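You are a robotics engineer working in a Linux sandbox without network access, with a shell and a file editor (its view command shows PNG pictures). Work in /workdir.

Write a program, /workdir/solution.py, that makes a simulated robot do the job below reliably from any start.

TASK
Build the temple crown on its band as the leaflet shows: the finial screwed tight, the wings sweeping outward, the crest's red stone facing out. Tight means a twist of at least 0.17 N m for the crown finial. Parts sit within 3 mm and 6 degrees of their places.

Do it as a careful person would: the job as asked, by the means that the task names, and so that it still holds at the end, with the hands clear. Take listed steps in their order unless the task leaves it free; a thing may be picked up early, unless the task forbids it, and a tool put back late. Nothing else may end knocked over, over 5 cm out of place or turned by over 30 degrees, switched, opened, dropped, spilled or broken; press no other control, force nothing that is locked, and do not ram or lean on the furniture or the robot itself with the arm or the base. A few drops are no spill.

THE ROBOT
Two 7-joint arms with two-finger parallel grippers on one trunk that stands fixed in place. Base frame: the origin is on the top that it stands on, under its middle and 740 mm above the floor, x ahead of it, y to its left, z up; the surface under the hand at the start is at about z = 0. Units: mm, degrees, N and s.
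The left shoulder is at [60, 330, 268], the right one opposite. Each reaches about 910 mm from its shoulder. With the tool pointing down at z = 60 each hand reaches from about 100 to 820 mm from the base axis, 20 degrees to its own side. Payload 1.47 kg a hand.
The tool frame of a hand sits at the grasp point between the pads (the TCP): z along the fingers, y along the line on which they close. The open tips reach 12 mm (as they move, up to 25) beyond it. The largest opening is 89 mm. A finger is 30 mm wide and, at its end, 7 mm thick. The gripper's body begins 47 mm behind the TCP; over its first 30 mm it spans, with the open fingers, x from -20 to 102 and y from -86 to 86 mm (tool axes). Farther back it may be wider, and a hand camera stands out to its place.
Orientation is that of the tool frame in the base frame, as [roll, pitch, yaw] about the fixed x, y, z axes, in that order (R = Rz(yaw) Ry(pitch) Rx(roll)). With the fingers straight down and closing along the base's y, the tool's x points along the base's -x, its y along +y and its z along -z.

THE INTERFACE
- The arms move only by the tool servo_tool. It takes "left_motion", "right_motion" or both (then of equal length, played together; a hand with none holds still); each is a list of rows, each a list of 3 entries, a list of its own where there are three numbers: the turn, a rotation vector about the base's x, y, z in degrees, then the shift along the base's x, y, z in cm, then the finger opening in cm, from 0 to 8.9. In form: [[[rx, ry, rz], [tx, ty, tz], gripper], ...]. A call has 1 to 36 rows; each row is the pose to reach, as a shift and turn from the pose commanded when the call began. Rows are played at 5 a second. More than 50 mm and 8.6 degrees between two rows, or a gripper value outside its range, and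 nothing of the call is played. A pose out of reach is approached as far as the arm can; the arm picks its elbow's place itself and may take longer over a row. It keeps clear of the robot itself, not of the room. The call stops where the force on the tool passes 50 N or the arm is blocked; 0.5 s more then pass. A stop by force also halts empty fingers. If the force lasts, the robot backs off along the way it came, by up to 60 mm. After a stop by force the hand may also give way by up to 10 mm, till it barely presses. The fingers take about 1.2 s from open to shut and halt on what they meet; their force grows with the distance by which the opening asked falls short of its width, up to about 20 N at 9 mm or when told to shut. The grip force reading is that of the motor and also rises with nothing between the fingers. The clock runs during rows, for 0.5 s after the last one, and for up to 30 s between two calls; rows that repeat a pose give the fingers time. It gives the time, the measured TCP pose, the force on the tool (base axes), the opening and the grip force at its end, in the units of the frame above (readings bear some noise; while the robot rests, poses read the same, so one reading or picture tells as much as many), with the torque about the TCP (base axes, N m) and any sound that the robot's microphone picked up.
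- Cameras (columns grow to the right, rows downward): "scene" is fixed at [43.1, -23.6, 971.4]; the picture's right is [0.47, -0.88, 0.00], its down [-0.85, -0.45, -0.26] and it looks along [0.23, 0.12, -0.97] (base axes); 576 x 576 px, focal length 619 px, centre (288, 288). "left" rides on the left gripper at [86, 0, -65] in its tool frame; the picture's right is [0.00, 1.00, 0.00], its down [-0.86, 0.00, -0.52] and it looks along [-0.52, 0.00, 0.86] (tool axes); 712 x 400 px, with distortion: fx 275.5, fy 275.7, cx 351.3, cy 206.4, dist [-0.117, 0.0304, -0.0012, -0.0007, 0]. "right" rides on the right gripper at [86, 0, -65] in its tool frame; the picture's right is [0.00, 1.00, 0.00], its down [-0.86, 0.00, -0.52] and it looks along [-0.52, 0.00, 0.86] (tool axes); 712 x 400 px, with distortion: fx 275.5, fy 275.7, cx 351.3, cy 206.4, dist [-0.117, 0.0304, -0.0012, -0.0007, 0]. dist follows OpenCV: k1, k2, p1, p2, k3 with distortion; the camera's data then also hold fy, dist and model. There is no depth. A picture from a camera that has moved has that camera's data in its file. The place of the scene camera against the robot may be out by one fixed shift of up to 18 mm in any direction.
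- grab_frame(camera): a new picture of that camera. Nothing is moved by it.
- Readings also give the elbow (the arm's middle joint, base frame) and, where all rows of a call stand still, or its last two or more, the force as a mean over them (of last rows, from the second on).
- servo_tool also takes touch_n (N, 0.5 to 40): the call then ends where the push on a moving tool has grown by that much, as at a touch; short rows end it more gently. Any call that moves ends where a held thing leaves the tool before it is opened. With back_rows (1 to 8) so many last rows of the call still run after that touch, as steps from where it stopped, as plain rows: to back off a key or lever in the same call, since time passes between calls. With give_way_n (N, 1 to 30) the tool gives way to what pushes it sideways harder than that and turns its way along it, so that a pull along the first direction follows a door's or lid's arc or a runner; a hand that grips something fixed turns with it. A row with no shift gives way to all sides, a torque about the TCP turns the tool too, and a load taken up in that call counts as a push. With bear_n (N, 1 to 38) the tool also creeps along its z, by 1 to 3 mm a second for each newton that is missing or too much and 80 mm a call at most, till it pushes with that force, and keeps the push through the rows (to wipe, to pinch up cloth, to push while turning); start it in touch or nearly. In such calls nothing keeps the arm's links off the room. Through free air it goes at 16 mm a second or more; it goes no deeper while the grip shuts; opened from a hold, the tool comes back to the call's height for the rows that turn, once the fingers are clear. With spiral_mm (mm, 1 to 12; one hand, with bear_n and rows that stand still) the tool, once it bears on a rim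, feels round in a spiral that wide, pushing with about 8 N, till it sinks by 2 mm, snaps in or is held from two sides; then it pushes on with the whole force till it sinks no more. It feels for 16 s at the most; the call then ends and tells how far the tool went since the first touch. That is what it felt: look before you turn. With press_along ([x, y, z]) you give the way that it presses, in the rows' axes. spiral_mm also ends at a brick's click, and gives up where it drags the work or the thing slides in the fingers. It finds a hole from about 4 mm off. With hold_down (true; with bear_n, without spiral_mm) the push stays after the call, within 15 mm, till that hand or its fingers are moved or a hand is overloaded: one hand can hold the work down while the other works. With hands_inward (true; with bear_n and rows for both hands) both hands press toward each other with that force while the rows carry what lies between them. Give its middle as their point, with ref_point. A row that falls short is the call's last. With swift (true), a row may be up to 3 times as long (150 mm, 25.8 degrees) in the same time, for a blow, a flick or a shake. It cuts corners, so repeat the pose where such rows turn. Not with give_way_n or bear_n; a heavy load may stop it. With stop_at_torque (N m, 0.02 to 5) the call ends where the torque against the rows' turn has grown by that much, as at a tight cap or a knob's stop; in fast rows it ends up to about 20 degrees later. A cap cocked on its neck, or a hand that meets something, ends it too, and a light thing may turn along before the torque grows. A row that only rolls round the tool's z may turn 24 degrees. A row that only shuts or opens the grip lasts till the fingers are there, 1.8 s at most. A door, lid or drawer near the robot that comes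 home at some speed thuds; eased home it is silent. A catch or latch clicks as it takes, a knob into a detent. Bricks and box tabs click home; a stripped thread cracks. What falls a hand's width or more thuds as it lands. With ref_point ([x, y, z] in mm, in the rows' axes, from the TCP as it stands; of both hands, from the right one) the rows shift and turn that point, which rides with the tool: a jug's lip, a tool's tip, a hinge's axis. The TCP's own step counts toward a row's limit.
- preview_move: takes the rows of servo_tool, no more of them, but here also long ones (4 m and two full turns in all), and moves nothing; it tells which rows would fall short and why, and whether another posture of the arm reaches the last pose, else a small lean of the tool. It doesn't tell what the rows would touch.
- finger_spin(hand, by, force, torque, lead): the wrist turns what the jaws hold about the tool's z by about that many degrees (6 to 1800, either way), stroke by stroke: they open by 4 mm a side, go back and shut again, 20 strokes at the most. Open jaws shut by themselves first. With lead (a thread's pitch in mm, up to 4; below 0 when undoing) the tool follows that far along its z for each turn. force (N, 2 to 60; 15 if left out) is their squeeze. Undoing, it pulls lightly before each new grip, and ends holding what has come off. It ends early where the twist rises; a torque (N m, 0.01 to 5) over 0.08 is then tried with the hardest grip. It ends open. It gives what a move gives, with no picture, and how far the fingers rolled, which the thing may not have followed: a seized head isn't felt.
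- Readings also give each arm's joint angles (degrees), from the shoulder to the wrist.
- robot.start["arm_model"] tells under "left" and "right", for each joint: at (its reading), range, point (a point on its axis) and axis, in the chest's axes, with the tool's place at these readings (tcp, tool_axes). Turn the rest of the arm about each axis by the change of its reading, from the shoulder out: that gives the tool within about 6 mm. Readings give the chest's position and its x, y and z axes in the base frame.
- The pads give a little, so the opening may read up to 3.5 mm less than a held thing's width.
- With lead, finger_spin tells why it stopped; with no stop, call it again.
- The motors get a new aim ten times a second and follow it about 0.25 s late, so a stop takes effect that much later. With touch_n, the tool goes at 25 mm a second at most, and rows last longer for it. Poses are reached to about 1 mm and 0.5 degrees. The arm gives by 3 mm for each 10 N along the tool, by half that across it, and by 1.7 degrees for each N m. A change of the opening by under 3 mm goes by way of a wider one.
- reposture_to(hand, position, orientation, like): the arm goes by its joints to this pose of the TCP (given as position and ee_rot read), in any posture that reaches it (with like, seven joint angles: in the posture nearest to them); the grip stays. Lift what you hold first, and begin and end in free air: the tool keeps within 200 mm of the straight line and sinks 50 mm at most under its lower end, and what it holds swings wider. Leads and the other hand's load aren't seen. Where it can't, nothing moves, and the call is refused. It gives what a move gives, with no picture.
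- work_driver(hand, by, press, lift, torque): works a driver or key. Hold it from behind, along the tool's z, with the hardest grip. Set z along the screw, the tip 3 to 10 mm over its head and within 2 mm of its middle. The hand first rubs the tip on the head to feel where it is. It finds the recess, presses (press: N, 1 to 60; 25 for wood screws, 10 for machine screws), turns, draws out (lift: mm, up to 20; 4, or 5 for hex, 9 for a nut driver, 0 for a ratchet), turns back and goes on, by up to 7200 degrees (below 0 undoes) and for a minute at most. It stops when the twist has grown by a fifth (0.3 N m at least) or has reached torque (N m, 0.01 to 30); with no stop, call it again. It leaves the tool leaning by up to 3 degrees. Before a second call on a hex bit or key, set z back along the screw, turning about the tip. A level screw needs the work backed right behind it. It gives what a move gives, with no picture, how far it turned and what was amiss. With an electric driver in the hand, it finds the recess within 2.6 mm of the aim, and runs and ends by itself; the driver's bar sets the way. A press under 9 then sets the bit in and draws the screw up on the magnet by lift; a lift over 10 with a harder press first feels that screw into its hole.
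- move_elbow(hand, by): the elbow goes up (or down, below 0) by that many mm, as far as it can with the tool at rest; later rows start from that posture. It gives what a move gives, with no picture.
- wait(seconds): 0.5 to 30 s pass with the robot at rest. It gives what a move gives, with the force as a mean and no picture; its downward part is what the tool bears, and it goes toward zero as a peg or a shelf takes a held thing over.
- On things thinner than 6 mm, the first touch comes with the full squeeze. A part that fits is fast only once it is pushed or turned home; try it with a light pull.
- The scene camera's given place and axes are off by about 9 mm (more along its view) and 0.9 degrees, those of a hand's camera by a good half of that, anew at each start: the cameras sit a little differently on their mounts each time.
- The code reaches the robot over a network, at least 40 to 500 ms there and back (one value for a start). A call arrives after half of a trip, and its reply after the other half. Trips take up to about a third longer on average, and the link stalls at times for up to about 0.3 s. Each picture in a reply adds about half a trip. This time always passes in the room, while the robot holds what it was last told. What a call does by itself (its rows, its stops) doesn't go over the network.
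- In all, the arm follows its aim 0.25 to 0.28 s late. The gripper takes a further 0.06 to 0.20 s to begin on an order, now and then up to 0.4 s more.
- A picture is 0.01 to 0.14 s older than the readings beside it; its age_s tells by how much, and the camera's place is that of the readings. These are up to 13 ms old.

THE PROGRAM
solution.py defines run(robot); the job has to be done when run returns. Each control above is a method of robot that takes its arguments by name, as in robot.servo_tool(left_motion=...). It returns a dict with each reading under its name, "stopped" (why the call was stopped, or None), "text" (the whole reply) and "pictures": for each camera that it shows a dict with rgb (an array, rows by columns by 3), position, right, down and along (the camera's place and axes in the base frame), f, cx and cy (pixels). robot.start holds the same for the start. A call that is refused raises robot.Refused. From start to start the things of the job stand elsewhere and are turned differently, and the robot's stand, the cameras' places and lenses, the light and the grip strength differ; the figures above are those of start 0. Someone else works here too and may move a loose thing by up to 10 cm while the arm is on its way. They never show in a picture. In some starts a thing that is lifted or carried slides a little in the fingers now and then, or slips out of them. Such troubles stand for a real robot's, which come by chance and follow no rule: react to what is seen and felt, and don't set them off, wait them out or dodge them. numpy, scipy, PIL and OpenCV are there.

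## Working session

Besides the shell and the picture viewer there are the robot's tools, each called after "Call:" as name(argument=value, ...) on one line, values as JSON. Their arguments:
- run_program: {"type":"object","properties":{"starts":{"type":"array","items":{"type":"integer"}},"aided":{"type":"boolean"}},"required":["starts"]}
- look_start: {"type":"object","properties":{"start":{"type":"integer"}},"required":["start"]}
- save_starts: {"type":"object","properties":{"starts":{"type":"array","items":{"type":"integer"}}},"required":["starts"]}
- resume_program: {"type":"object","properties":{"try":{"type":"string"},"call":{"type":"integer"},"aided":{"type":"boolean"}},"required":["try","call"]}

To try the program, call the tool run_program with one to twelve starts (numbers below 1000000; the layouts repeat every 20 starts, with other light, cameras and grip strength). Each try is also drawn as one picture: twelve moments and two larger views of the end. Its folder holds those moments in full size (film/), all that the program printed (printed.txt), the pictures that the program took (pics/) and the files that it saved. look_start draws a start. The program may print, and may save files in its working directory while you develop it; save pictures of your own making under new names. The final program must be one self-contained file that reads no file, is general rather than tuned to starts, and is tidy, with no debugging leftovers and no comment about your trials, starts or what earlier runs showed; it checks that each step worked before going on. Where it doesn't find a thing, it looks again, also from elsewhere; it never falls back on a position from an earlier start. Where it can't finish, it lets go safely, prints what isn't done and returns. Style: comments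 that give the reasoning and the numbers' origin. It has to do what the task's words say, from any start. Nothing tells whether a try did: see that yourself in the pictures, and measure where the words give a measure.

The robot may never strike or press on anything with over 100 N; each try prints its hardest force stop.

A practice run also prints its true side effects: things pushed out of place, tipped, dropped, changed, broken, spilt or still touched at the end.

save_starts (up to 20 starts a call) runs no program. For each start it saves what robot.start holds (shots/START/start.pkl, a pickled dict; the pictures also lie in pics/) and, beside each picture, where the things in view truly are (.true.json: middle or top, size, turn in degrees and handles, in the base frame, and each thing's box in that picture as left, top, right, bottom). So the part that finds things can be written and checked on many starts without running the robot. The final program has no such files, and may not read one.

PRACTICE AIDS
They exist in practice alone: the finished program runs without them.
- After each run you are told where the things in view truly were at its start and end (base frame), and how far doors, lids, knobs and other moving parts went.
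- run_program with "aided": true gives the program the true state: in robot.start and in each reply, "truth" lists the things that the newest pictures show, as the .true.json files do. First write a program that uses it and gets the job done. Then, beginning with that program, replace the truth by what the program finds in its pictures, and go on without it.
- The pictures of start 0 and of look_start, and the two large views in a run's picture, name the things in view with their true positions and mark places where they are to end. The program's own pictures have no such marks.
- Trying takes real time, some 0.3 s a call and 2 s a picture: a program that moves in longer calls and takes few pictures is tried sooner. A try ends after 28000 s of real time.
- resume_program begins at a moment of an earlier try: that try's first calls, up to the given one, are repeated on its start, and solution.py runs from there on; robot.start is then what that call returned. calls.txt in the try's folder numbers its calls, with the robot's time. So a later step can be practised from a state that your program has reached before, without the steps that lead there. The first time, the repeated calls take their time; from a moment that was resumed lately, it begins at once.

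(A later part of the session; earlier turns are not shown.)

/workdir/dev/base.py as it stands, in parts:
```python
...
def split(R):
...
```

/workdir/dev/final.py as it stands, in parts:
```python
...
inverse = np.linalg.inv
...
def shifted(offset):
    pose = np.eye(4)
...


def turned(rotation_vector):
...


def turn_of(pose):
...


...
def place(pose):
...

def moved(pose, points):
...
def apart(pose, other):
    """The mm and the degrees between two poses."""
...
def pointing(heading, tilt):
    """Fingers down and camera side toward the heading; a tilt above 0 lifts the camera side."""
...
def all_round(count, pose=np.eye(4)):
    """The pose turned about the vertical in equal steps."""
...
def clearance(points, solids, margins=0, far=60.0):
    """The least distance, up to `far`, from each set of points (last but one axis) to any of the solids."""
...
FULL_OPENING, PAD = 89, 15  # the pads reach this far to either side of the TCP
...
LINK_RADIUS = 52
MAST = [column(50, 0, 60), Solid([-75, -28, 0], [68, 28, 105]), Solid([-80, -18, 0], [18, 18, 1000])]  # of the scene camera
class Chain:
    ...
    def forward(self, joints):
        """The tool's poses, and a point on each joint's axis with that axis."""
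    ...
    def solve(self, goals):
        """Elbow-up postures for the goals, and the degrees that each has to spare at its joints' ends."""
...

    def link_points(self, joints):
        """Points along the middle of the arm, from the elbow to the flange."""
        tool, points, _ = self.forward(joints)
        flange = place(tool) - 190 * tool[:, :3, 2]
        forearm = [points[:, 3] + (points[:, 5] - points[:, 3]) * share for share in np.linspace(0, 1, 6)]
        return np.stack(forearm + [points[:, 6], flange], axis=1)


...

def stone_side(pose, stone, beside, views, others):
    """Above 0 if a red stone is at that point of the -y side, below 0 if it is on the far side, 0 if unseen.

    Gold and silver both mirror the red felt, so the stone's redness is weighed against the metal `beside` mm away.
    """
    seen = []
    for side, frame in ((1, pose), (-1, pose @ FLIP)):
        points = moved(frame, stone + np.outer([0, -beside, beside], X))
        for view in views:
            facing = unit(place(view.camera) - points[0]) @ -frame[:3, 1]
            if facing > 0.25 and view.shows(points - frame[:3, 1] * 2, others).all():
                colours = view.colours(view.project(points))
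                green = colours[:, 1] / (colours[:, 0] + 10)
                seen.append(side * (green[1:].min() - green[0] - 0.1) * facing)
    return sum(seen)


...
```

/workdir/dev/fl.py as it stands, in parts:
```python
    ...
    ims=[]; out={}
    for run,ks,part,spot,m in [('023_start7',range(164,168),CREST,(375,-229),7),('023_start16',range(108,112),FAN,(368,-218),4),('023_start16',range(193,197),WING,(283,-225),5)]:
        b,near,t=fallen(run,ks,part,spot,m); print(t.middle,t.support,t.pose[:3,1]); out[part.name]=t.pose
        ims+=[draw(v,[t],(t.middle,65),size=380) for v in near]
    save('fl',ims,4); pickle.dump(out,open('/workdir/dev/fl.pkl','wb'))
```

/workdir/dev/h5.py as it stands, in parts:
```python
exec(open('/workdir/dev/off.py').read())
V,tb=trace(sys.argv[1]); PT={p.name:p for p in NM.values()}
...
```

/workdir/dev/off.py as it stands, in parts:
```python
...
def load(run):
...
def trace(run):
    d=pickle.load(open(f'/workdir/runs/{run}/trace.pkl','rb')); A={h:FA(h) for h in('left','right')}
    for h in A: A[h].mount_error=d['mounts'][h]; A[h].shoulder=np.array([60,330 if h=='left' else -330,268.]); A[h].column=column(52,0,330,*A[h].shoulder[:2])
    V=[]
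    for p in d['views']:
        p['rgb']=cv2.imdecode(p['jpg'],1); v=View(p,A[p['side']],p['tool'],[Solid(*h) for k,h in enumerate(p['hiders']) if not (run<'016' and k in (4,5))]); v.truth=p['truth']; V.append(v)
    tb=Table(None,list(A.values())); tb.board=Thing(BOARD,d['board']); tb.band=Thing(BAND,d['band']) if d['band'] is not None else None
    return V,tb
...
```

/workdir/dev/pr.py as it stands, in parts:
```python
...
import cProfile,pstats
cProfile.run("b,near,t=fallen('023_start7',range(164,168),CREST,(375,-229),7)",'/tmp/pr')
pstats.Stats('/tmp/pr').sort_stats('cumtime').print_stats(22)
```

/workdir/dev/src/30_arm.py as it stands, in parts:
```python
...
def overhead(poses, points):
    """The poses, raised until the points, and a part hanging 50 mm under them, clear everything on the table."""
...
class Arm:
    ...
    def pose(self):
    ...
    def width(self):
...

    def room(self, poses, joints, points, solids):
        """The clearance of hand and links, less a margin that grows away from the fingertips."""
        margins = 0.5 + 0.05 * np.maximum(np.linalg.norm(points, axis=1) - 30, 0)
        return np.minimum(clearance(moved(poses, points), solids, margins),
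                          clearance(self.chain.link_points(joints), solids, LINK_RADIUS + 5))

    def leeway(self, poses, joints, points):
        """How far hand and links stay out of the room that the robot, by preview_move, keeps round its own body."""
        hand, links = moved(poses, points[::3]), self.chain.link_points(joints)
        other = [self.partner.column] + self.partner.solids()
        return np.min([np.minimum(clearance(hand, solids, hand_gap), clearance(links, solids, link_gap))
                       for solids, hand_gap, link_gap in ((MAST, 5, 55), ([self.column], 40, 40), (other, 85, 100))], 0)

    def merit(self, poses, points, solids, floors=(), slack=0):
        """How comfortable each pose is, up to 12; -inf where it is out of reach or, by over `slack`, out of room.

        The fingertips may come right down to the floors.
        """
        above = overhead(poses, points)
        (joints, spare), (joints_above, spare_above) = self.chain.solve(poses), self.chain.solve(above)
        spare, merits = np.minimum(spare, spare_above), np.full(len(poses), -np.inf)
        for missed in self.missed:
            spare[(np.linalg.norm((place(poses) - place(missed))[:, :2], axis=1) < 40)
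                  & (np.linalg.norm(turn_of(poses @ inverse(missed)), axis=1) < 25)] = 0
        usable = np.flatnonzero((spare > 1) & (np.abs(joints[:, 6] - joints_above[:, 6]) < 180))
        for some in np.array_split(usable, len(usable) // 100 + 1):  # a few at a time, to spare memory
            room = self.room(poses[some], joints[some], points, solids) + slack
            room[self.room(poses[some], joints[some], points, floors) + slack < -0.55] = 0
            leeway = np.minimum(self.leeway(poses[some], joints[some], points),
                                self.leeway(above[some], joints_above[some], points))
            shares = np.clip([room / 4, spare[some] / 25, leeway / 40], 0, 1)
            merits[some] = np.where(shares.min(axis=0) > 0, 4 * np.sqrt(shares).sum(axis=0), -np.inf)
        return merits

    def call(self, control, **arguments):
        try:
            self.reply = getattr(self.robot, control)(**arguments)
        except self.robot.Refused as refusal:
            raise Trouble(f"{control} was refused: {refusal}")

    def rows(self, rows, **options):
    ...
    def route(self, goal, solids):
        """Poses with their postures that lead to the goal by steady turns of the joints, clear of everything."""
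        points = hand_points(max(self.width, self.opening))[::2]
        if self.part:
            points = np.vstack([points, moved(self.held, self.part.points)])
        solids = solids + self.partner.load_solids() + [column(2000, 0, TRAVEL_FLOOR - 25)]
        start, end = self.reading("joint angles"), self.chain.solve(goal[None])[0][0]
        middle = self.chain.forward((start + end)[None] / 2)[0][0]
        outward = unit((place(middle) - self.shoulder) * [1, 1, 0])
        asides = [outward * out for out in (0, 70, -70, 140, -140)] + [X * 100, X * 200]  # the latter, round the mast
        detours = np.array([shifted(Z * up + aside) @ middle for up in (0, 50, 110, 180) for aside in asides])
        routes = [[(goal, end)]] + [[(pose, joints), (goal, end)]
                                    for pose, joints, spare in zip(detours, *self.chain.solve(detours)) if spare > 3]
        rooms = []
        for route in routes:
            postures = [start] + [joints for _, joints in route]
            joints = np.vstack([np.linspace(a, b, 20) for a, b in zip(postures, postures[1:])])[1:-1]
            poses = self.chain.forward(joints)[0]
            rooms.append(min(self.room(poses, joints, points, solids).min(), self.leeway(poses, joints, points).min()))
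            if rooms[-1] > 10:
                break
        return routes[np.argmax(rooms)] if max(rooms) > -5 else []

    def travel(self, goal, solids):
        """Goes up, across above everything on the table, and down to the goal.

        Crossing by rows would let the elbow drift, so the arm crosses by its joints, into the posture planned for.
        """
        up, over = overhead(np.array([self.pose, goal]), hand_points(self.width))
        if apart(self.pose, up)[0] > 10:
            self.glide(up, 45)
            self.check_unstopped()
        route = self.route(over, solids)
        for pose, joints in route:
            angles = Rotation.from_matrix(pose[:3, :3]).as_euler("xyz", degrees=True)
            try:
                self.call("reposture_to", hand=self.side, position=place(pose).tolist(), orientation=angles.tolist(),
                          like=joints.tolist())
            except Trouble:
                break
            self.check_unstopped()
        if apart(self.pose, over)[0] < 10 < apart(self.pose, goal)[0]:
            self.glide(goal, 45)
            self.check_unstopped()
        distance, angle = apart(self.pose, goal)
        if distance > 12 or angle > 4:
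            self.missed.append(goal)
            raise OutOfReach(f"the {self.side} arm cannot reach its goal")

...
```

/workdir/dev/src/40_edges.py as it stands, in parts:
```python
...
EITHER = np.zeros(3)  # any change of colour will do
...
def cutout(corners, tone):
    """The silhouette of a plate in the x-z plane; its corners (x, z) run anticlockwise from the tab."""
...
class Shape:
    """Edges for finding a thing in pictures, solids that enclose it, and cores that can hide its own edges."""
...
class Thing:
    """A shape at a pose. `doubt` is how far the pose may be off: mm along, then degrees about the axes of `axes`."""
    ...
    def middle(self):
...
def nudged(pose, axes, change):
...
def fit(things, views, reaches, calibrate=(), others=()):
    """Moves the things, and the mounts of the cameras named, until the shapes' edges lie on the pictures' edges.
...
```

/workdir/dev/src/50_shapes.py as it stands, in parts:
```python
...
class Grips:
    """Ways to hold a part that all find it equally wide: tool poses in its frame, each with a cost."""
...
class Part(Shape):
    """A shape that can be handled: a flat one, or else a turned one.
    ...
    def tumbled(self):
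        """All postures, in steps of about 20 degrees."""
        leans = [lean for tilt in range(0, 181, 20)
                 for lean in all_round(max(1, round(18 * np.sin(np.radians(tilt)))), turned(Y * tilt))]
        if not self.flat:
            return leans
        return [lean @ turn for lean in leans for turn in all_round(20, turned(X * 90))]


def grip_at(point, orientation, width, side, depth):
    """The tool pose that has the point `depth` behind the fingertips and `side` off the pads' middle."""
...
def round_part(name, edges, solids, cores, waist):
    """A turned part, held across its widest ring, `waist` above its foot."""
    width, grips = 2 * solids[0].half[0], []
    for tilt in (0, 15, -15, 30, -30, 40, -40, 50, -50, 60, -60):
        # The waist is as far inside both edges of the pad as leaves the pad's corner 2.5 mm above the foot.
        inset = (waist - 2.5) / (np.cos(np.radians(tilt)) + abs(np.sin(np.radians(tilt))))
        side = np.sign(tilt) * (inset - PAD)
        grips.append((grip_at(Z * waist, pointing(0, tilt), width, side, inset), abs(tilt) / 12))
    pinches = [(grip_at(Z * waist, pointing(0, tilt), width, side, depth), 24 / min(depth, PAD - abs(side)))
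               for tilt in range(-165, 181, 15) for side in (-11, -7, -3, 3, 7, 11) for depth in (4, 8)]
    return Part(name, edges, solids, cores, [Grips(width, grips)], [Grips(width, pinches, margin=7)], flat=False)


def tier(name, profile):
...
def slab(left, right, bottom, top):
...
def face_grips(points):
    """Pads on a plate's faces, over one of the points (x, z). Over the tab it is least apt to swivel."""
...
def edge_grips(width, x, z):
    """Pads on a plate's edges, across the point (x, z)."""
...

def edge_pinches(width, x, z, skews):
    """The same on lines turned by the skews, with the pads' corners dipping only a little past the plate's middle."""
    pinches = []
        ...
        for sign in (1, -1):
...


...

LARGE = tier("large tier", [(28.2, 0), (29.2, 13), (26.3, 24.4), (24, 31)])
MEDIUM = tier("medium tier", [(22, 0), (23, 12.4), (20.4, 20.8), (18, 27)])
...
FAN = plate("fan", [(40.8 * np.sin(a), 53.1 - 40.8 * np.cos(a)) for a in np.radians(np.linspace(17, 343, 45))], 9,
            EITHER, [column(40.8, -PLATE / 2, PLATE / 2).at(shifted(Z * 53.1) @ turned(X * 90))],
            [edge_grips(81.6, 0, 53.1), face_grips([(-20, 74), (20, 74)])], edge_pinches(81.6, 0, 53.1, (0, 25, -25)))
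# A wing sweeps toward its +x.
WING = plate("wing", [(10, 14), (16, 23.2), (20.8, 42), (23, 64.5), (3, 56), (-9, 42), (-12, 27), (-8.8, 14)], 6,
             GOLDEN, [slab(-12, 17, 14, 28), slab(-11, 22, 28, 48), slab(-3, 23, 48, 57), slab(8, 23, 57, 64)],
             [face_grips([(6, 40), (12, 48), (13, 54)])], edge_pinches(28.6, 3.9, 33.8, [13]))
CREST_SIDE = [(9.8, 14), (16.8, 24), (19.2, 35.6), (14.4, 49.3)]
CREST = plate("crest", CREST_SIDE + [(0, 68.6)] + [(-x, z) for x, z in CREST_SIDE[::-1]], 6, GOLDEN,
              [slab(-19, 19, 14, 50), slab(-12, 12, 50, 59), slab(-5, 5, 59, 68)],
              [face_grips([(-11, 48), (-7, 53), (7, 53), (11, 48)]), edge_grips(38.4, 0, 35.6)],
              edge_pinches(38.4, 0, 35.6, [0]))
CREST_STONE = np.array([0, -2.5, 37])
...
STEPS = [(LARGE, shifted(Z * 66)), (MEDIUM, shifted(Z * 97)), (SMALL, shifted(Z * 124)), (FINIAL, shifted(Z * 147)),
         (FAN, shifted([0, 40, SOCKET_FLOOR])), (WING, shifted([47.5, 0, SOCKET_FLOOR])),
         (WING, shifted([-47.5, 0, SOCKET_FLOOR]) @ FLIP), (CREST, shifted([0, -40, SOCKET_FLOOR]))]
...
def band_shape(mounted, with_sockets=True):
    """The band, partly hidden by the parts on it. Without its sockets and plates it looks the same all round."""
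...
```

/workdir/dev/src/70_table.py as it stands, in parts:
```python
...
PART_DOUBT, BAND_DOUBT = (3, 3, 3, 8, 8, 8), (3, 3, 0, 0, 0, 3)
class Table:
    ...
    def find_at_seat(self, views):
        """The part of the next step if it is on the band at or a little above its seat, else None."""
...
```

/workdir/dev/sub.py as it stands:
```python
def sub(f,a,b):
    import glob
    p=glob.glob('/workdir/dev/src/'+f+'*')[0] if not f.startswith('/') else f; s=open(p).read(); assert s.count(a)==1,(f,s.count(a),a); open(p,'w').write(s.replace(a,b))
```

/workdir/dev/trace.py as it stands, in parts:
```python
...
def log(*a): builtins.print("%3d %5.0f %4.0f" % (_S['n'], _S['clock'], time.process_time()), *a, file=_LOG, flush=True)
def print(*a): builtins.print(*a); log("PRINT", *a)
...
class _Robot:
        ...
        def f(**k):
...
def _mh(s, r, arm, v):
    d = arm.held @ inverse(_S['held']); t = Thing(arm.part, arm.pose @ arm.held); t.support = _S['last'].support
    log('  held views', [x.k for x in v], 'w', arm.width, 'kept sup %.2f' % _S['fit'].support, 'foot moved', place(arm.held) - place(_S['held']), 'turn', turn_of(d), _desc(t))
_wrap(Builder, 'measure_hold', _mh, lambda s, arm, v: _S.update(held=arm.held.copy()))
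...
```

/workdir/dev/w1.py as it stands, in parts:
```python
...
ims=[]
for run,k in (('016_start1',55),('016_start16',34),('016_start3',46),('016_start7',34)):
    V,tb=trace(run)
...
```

```bash
cd /workdir && cp -r dev/src dev/src_v2 && python3 - <<'E'
exec(open('/workdir/dev/sub.py').read())
# --- route subdivision
sub('20','''    def link_points(self, joints):''','''    def stages(self, start, end):
        """Postures from start to end, so close that the tool keeps well within reposture_to's bounds between them.

        It refuses a move on which the tool would stray 200 mm from the straight line or sink 50 mm.
        """
        path = place(self.forward(np.linspace(start, end, 9))[0])
        stray = np.linalg.norm(path - np.linspace(path[0], path[-1], 9), axis=1).max()
        if stray < 140 and path[:, 2].min() > path[[0, -1], 2].min() - 25:
            return [end]
        return self.stages(start, (start + end) / 2) + self.stages((start + end) / 2, end)

    def link_points(self, joints):''')
s=open('dev/src/30_arm.py').read()
a=s.index('        routes = [[(goal, end)]]'); b=s.index('    def travel(self')
s=s[:a]+'''        postures, spares = self.chain.solve(detours)
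        routes, rooms = [[start, end]] + [[start, posture, end] for posture in postures[spares > 3]], []
        for route in routes:
            joints = np.vstack([np.linspace(a, b, 20) for a, b in zip(route, route[1:])])[1:-1]
            poses = self.chain.forward(joints)[0]
            rooms.append(min(self.room(poses, joints, points, solids).min(), self.leeway(poses, joints, points).min()))
            if rooms[-1] > 10:
                break
        if max(rooms) < -5:
            return []
        route = routes[np.argmax(rooms)]
        postures = [stage for a, b in zip(route, route[1:]) for stage in self.chain.stages(a, b)]
        return list(zip([*self.chain.forward(np.array(postures))[0][:-1], goal], postures))

'''+s[b:]
a=s.index('    def room(self'); b=s.index('    def call(self')
s=s[:a]+'''    def room(self, poses, joints, points, solids):
        """The clearance of hand and links, less a margin that grows away from the fingertips."""
        margins = 0.5 + 0.05 * np.maximum(np.linalg.norm(points, axis=1) - 30, 0)
        return np.minimum(clearance(moved(poses, points), solids, margins),
                          clearance(self.chain.link_points(joints), solids, LINK_RADIUS + 5))

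    def leeway(self, poses, joints, points):
        """How far hand and links stay out of the room that the robot insists on round its own body."""
        hand, links = moved(poses, points[::3]), self.chain.link_points(joints)
        gaps = ((MAST, 5, 55), ([self.column], 40, 40), ([self.partner.column], 85, 100),
                (self.partner.solids(), 50, 100))
        return np.min([np.minimum(clearance(hand, solids, hand_gap), clearance(links, solids, link_gap))
                       for solids, hand_gap, link_gap in gaps], axis=0)

    def merit(self, poses, points, solids, floors=(), slack=0):
        """How comfortable each pose is, up to 12; -inf where it is out of reach or, by over `slack`, out of room.

        The fingertips may press 0.8 mm into the floors, which takes about 2 N.
        """
        merits, over_floor = np.full(len(poses), -np.inf), 0.05 * (points[:, 2].max() - points[:, 2]) - 0.8
        usable = (poses[:, 2, :3] @ points[::3].T).min(axis=1) + poses[:, 2, 3] > -0.8 - slack
        for missed in self.missed:
            usable &= ((np.linalg.norm((place(poses) - place(missed))[:, :2], axis=1) > 40)
                       | (np.linalg.norm(turn_of(poses @ inverse(missed)), axis=1) > 25))
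        for some in np.array_split(np.flatnonzero(usable), usable.sum() // 300 + 1):  # in batches, to spare memory
            some = some[clearance(moved(poses[some], points), floors, over_floor, far=1.0) + slack > 0]
            above = overhead(poses[some], points)
            (joints, joints_above), spares = (np.split(result, 2)
                                              for result in self.chain.solve(np.vstack([poses[some], above])))
            spare = np.minimum(*spares) - 1
            kept = (spare > 0) & (np.abs(joints[:, 6] - joints_above[:, 6]) < 180)
            some, joints = some[kept], joints[kept]
            room = self.room(poses[some], joints, points, solids) + slack
            leeway = np.minimum(self.leeway(poses[some], joints, points),
                                self.leeway(above[kept], joints_above[kept], points))
            shares = np.clip([room / 4, spare[kept] / 25, leeway / 40], 0, 1)
            merits[some] = np.where(shares.min(axis=0) > 0, 4 * np.sqrt(shares).sum(axis=0), -np.inf)
        return merits

'''+s[b:]
open('dev/src/30_arm.py','w').write(s)

# --- pinches, fan tab, postures
s=open('dev/src/50_shapes.py').read()
a=s.index('def edge_pinches('); b=s.index('LARGE = tier(')
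s=s[:a]+'''def edge_pinches(width, x, z, skew):
    """The same on a line turned by the skew, with the pads' corners dipping only a little past the plate's middle."""
    pinches = []
    for heading, tilt, dip in itertools.product((90, -90), (35, 50, 60, 75, 90), (1.2, 2.5, 5, 9)):
        # The plate's middle cuts a corner off the pad; the point goes half-way along that cut.
        along_tip = min(dip / np.cos(np.radians(tilt)), 2 * PAD)
        depth = (dip - along_tip / 2 * np.cos(np.radians(tilt))) / np.sin(np.radians(tilt))
        for sign in (1, -1):
            orientation = turned(Y * skew) @ pointing(heading, sign * tilt)
            pinches.append((grip_at([x, 0, z], orientation, width, sign * (PAD - along_tip / 2), depth),
                            20 / (1 + dip) + abs(skew) / 20))
    return Grips(width, pinches, margin=6)


def tab_corners(half):
    return [(-half, 14), (-half, 0), (half, 0), (half, 14)]


def plate(name, corners, tab, tone, solids, grips, chords):
    """A flat ornament on a 14 mm tab; `tab` is half its width. It can be pinched across the chords."""
    edges = [cutout(tab_corners(tab) + corners + tab_corners(tab)[:1], tone)]
    return Part(name, edges, solids + [slab(-tab, tab, 0, 14)], [], grips,
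                [edge_pinches(*chord) for chord in chords], flat=True)


'''+s[b:]
s=s.replace('''[edge_grips(81.6, 0, 53.1), face_grips([(-20, 74), (20, 74)])], edge_pinches(81.6, 0, 53.1, (0, 25, -25)))
''','''[edge_grips(81.6, 0, 53.1), face_grips([(-20, 74), (20, 74)])],
            [(81.6, 0, 53.1, skew) for skew in (0, 25, -25, 50, -50)])
FAN_TAB = Shape("tab", [cutout(tab_corners(9), EITHER)], FAN.solids[1:], FAN.solids[:1])
''')
s=s.replace('''[face_grips([(6, 40), (12, 48), (13, 54)])], edge_pinches(28.6, 3.9, 33.8, [13]))''','''[face_grips([(6, 40), (12, 48), (13, 54)])],
             [(28.6, 3.9, 33.8, 13), (31.3, 3.5, 32.6, 37), (70.7, 8.5, 32.3, -66)])''')
s=s.replace('edge_pinches(38.4, 0, 35.6, [0]))','[(38.4, 0, 35.6, 0), (40.6, 1.2, 36.7, 39), (40.6, -1.2, 36.7, -39), (68.6, 0, 34.3, 90)])')
s=s.replace('''        leans = [lean for tilt in range(0, 181, 20)
                 for lean in all_round(max(1, round(18 * np.sin(np.radians(tilt)))), turned(Y * tilt))]
        if not self.flat:
            return leans
        return [lean @ turn for lean in leans for turn in all_round(20, turned(X * 90))]
''','''        tilts = range(0, 91, 18) if self in (FAN, CREST) else range(0, 181, 20)  # their two sides have one outline
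        leans = [lean for tilt in tilts
                 for lean in all_round(max(1, round(18 * np.sin(np.radians(tilt)))), turned(Y * tilt))]
        if not self.flat:
            return leans
        return [lean @ turn for lean in leans for turn in all_round(4 if self is FAN else 20, turned(X * 90))]
''')
s=s.replace('''for tilt in range(-165, 181, 15) for side in (-11, -7, -3, 3, 7, 11) for depth in (4, 8)]''','''for tilt in range(-170, 181, 10) for side in (-10, -5, 0, 5, 10) for depth in (5, 9)]''')
open('dev/src/50_shapes.py','w').write(s)

sub('60','''def stone_side(''','''def follow_tab(fan, views, others=()):
    """The fan's disc fits at any spin, so its tab is sought on its own, all round the disc. Turns the fan to suit."""
    hub = fan.pose @ shifted(FAN.solids[0].middle)
    spins = [nudged(fan.pose, hub, np.r_[0, 0, 0, Y * spin]) for spin in range(0, 360, 3)]
    tab = search(FAN_TAB, [(pose[None], views) for pose in spins], (0.1, 0.1, 0.1, 0.1, 2, 0.1), others, axes=hub)
    if tab.support > 0.5:
        fan.pose = tab.pose
    return tab.support > 0.5


def stone_side(''')
E
cat > dev/ft.py <<'E'
exec(open('/workdir/dev/off.py').read().replace("for p in d['views']:\n","for k,p in enumerate(d['views']):\n        if k not in KS: V.append(None); continue\n"))
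import re
F=pickle.load(open('/workdir/dev/fl.pkl','rb')); _s=search
def search(*a,**k):
    global last; last=_s(*a,**k); return last
KS=range(108,112); V,tb=trace('023_start16'); f=Thing(FAN,F['fan'],PART_DOUBT); follow_tab(f,V[108:112],tb.band.solids()); print('fallen',last.support,f.middle)
fit([f],V[108:112],(3,2,1.5),others=tb.band.solids()); print(f.support,f.middle)
for run in ['023_start16','023_start7','022_start1','022_start5','022_start7','016_start16']:
    L=open(f'/workdir/runs/{run}/log.txt').read().splitlines()
    i=[i for i,l in enumerate(L) if "at seat ('fan" in l][0]; KS=eval(re.search(r'\[.*?\]',L[i-1]).group(0)); V,tb=trace(run)
    tb.mounted=STEPS[:4]; tb.band.shape=band_shape(tb.mounted); vs=[V[k] for k in KS]; f=tb.find_at_seat(vs); P=f.pose
    follow_tab(f,vs,tb.band.solids()); print(run,'seat',f.support,'tab',last.support,last.exposed,apart(P,last.pose))
    for l in L:
        if 'held views' in l and ' fan ' in l:
            KS=eval(re.search(r'\[.*?\]',l).group(0)); V,_=trace(run); vs=[V[k] for k in KS]; p=vs[0].picture; n,H,T=p['other']; f=Thing(FAN,T@H,PART_DOUBT); fit([f],vs,(4,3,2,1.5)); P=f.pose
            follow_tab(f,vs); print('   held',f.support,'tab',last.support,last.exposed,apart(P,last.pose))
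E
python3 dev/ft.py
```

```text
fallen 0.5710366346164452 [ 356.6  -191.35   26.25]
0.7379627421340833 [ 356.77 -191.07   26.09]
023_start16 seat 0.7077120334423951 tab 0.7322340086488717 46 (np.float64(87.25067267503584), np.float64(110.51273786998229))
   held 0.5257701415947019 tab 0.8342001524796251 31 (np.float64(86.25319121237463), np.float64(108.63696629657028))
023_start7 seat 0.7487506978681576 tab 0.1830844771477829 69 (np.float64(103.80399210176753), np.float64(155.61779736142697))
   held 0.6302508615509526 tab 0.680702244943184 46 (np.float64(0.028198406657547397), np.float64(0.013769647753096595))
022_start1 seat 0.7928408974660207 tab 0.22597186011738832 69 (np.float64(104.94198156602394), np.float64(162.3398950002402))
   held 0.6770255007498696 tab 0.6704470978623406 46 (np.float64(0.01946725311749779), np.float64(0.011872915187098735))
022_start5 seat 0.7826221563070059 tab 0.3372314132453011 61 (np.float64(48.84162098507308), np.float64(54.760195648045006))
   held 0.6460823877382434 tab 0.6358364256646706 46 (np.float64(0.015398250342036216), np.float64(0.011693751276082558))
022_start7 seat 0.751710243143007 tab 0.1891368026826237 69 (np.float64(104.47639781482619), np.float64(159.32207103804413))
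   held 0.6484431314900954 tab 0.5538029985064966 46 (np.float64(0.02140812744961119), np.float64(0.01873976995111648))
016_start16 seat 0.7205806818152022 tab 0.22875694287976062 214 (np.float64(105.276378194755), np.float64(164.91070441064167))
```

```bash
cd /workdir && ls dev dev/src && wc -l dev/src/* && cat dev/build.sh dev/drop.sh dev/trace.py dev/hook.py
```

```text
dev:
ba.py
base.py
build.sh
cal.pkl
cal13.pkl
chk.py
drop.sh
e1.py
e2.py
e3.py
e4.py
e5.py
e6.py
e7.py
f1.py
final.py
fl.pkl
fl.py
ft.py
h2.py
h4.py
h5.py
hook.py
k1.py
lg
m1.py
m2.py
m3.py
m4.py
m5.py
mk.py
off.py
p1.py
pr.py
s1.py
s2.py
s3.py
src
src_v0
src_v1
src_v2
sub.py
t1.py
trace.py
u0.py
v1.py
v10.py
v11.py
v2.py
v3.py
v4.py
v5.py
v6.py
v7.py
v8.py
v9.py
vis0.py
w1.py
w2.py
x1.py
x2.py
x3.py
x4.py

dev/src:
10_geometry.py
20_kinematics.py
30_arm.py
40_edges.py
50_shapes.py
60_search.py
70_table.py
80_job.py
  157 dev/src/10_geometry.py
  105 dev/src/20_kinematics.py
  247 dev/src/30_arm.py
  257 dev/src/40_edges.py
  177 dev/src/50_shapes.py
   71 dev/src/60_search.py
  242 dev/src/70_table.py
  327 dev/src/80_job.py
 1583 total
#!/bin/bash
cd /workdir; cat dev/src/[1-9]*.py > dev/final.py
if [ "$1" = final ]; then cp dev/final.py solution.py; else cat dev/final.py dev/trace.py > solution.py; fi
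python3 -c "import ast;ast.parse(open('/workdir/solution.py').read())" && wc -l solution.py
#!/bin/bash
# usage: drop.sh "{'finial':1}" seed
cd /workdir; dev/build.sh >/dev/null; sed "s/@DROPS@/$1/; s/@SEED@/${2:-0}/" dev/hook.py >> solution.py; python3 -c "import ast;ast.parse(open('/workdir/solution.py').read())" && echo built


# ---- dev tracing
import pickle, builtins, time, traceback
np.set_printoptions(precision=1, suppress=True, linewidth=220)
_LOG = open("log.txt", "w"); _S = dict(truth={}, n=0, clock=0, views=[])
def log(*a): builtins.print("%3d %5.0f %4.0f" % (_S['n'], _S['clock'], time.process_time()), *a, file=_LOG, flush=True)
def print(*a): builtins.print(*a); log("PRINT", *a)
_N = {'large tier': 'large crown tier', 'medium tier': 'medium crown tier', 'small tier': 'small crown tier', 'finial': 'crown finial', 'fan': 'round crown fan', 'wing': 'crown wing', 'crest': 'leaf crest', 'band': 'bedded crown band'}
def _desc(t):
    c = moved(t.pose, t.shape.middle if t.shape.name != 'band' else Z * 85)[0]; s = "%s %s tilt %.0f yaw %.0f sup %.2f" % (t.shape.name, c, angle_between(t.pose[:3, 2], Z), heading_of(t.pose[:3, 0]), t.support)
    tr = _S['truth'].get(_N.get(t.shape.name))
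    if tr:
        q = min(tr, key=lambda q: np.linalg.norm(q['centre'] - c)); s += " | err %s true tilt %s yaw %s" % (c - q['centre'], q.get('tilt', 0), q['yaw'])
    return s
def _wrap(cls, name, after=None, before=None):
    f = getattr(cls, name)
    def g(self, *a, **k):
        if before: before(self, *a, **k)
        try: r = f(self, *a, **k)
        except Trouble as e:
            if not getattr(e, 'said', 0): e.said = 1; log("TROUBLE in", name, e)
            raise
        if after: after(self, r, *a, **k)
        return r
    setattr(cls, name, g)
class _Robot:
    def __init__(s, r): s.r = r; s.start = r.start; s.Refused = r.Refused; s.note(r.start)
    def note(s, rep):
        T = {}
        for t in rep.get('truth') or []: T.setdefault(t['name'], []).append(t)
        _S['truth'].update(T); _S['clock'] = rep.get('clock', _S['clock'])
    def __getattr__(s, name):
        def f(**k):
            try: rep = getattr(s.r, name)(**k)
            except s.Refused as e: log('    REFUSED', name, str(e)[:200], {a: np.array(b) for a, b in k.items() if 'motion' not in a}); raise
            _S['n'] += 1; s.note(rep); tx = rep['text']
            opts = {a: b for a, b in k.items() if 'motion' not in a and a not in ('position', 'orientation', 'like', 'hand')}
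            if name == 'preview_move':
                if 'short' in tx: log('    preview', tx[:200])
            elif name == 'reposture_to' and not rep['stopped']:
                d = np.array(rep[k['hand'] + '_joint angles']) - k['like']
                if np.abs(d[[1, 3, 5]]).max() > 12 or abs(d[6]) > 40: log('    POSTURE', k['hand'], np.array(k['like']).round(), 'got', rep[k['hand'] + '_joint angles'], np.array(k['position']))
            elif name not in ('grab_frame', 'move_elbow'):
                h = k.get('hand') or ('left' if 'left_motion' in k else 'right')
                extra = [l.replace('the force on the tool changed by as much as was asked; the commanded pose is now the measured one', 'touch') for l in tx.splitlines() if not l.startswith(('left_', 'right_', 'clock', 'chest', 'truth')) and l.strip() and 'joints allow' not in l]
                if rep['stopped'] or name == 'finger_spin' or 'spiral_mm' in k or any(w in tx for w in ('reach', 'sound', 'heard', 'short')):
                    log("   ", name, h, opts, np.array(rep[h + '_position']), 'w', rep[h + '_width'], 'F', rep[h + '_contact_force'], '|', ' / '.join(extra)[:420])
            return rep
        return f
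def _keep(arm, v):
    if v is not None and not hasattr(v, 'k'):
        v.k = len(_S['views']); _S['views'].append(dict({k: x for k, x in v.picture.items() if k != 'rgb'}, jpg=cv2.imencode('.png', v.picture['rgb'])[1], side=arm.side, tool=v.tool, width=arm.width, hiders=[(s.low, s.high, s.cylinder, s.frame) for s in v.hiders], n=_S['n'], truth=dict(_S['truth']), held=(arm.part.name, arm.held.copy(), arm.grips.width) if arm.part else None, other=(arm.partner.part.name, arm.partner.held.copy(), arm.partner.pose) if arm.partner.part else None))
_wrap(Arm, 'look', _keep)
_wrap(Arm, 'look_at', lambda s, r, *a: r is None and log('no view', s.side, a[:4]))
_wrap(Arm, 'travel', None)
_wrap(Arm, 'route', lambda s, r, goal, solids: len(r) != 1 and log('    route', len(r), s.side, place(s.pose), place(goal), s.reading('joint angles').round(), s.chain.solve(goal[None])[0][0].round()))
_wrap(Table, 'find_band', lambda s, r, v: log(_desc(s.band), 'board', place(s.board.pose), '%.2f' % s.board.support, [np.r_[place(a.mount_error), turn_of(a.mount_error)] for a in s.arms]))
_wrap(Table, 'find_parts', lambda s, r, v: [log('  found', _desc(t)) for t in s.loose], lambda s, v: log('find_parts views', [x.k for x in v]))
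_wrap(Table, 'refit_band', lambda s, r, v, *a: log('  refit', r, [x.k for x in v], _desc(s.band)))
_wrap(Table, 'find_at_seat', lambda s, r, v: log('  at seat', r and (_desc(r), 'off', place(inverse(s.band.pose @ STEPS[len(s.mounted)][1]) @ r.pose))))
def _plan(s, r, things, goals):
    part = things[0].shape
    if traceback.extract_stack(limit=3)[0].name == '<listcomp>' or things[0] not in s.table.loose: return
    if r is None: return log('PLAN none', part.name)
    sc, arm, t, spin, G, g = r; T = t.pose @ spin @ g
    log('PLAN', part.name, arm.side, '%.1f w%.0f' % (sc, G.width), 'grip', place(g), 'z', g[:3, 2].round(2).tolist(), 'x', g[:3, 0].round(2).tolist(), 'tool', place(T), 'heading %.0f' % heading_of(T[:3, 0]), arm.chain.solve(T[None])[0][0].round())
_wrap(Builder, 'plan', _plan)
_wrap(Builder, 'pick', lambda s, r, p: log('  picked w', p.arm.width, p.arm.reading('grasp_force'), 'view', len(_S['views']) - 1))
def _mh(s, r, arm, v):
    d = arm.held @ inverse(_S['held']); t = Thing(arm.part, arm.pose @ arm.held); t.support = _S['last'].support
    log('  held views', [x.k for x in v], 'w', arm.width, 'kept sup %.2f' % _S['fit'].support, 'foot moved', place(arm.held) - place(_S['held']), 'turn', turn_of(d), _desc(t))
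_wrap(Builder, 'measure_hold', _mh, lambda s, arm, v: _S.update(held=arm.held.copy()))
_search = search
def search(*a, **k): _S['last'] = r = _search(*a, **k); return r
_fit = fit
def fit(things, views, *a, **k):
    _fit(things, views, *a, **k); _S['fit'] = things[0]
    if traceback.extract_stack(limit=2)[0].name == 'pick': log('  hover', _desc(things[0]))
_wrap(Builder, 'insert', lambda s, r, arm, goal, depth: log('  inserted off', place(arm.pose @ arm.held) - place(goal), 'F', arm.reading('contact_force'), arm.reading('joint angles').round()))
for _n in ('seat', 'show', 'let_go', 'clear_hands', 'tighten', 'put_down', 'detour', 'bring', 'check_seat', 'step'): _wrap(Builder, _n)
_wrap(Table, 'changed_spots', lambda s, r: log('  changed spots', r))
_wrap(Table, 'best_fit', lambda s, r, part, g, views, tries=6: tries > 6 and log('  tumbled', [x.k for x in views], _desc(r)))
_glance = Table.glance
def _g(s):
    v = _glance(s); _S.setdefault('scenes', []).append(dict({k: x for k, x in v.picture.items() if k != 'rgb'}, jpg=cv2.imencode('.png', v.picture['rgb'])[1], n=_S['n'], truth=dict(_S['truth']))); return v
Table.glance = _g
_run = run
def run(robot):
    _init = Builder.__init__
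    def init(s, r): _init(s, r); _S['b'] = s
    Builder.__init__ = init
    try: _run(_Robot(robot))
    except Exception as e: log(traceback.format_exc()); builtins.print("CRASH", repr(e))
    finally:
        b = _S['b']; pickle.dump(dict(views=_S['views'], scenes=_S.get('scenes'), mounts={a.side: a.mount_error for a in b.arms}, band=b.table.band and b.table.band.pose, board=b.table.board and b.table.board.pose), open('trace.pkl', 'wb')); log('END')

# ---- dev: forced drops
_DROPS = dict(@DROPS@)
_rng = None
_pick0 = Builder.pick
def _pick(s, plan):
    global _rng
    _pick0(s, plan); arm = plan.arm; name = arm.part.name
    _rng = _rng or np.random.default_rng(int(abs(arm.robot.start['left_position'][0] * 100 + arm.robot.start['right_position'][1] * 10)) + @SEED@)
    if _DROPS.get(name, 0) > 0:
        _DROPS[name] -= 1
        up = overhead(arm.pose[None], hand_points(arm.width))[0]; mode = _rng.choice(3, p=[.4, .4, .2])
        if mode == 0: arm.glide(between(arm.pose, up, _rng.uniform(.15, 1)), 45)
        else:
            goal = up.copy(); target = np.array([330, _rng.choice([-60, 60]), 0.]) if mode == 1 else place(s.table.band.pose) + _rng.uniform(-40, 40, 3)
            goal[:2, 3] += (target - place(up))[:2] * (_rng.uniform(.1, 1) if mode == 1 else 1)
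            arm.glide(up, 45); arm.glide(goal, 45)
        log('FORCED DROP', name, mode, place(arm.pose)); arm.set_opening(arm.width + 8); arm.set_opening(0)
        raise Trouble('forced drop of ' + name)
Builder.pick = _pick
```

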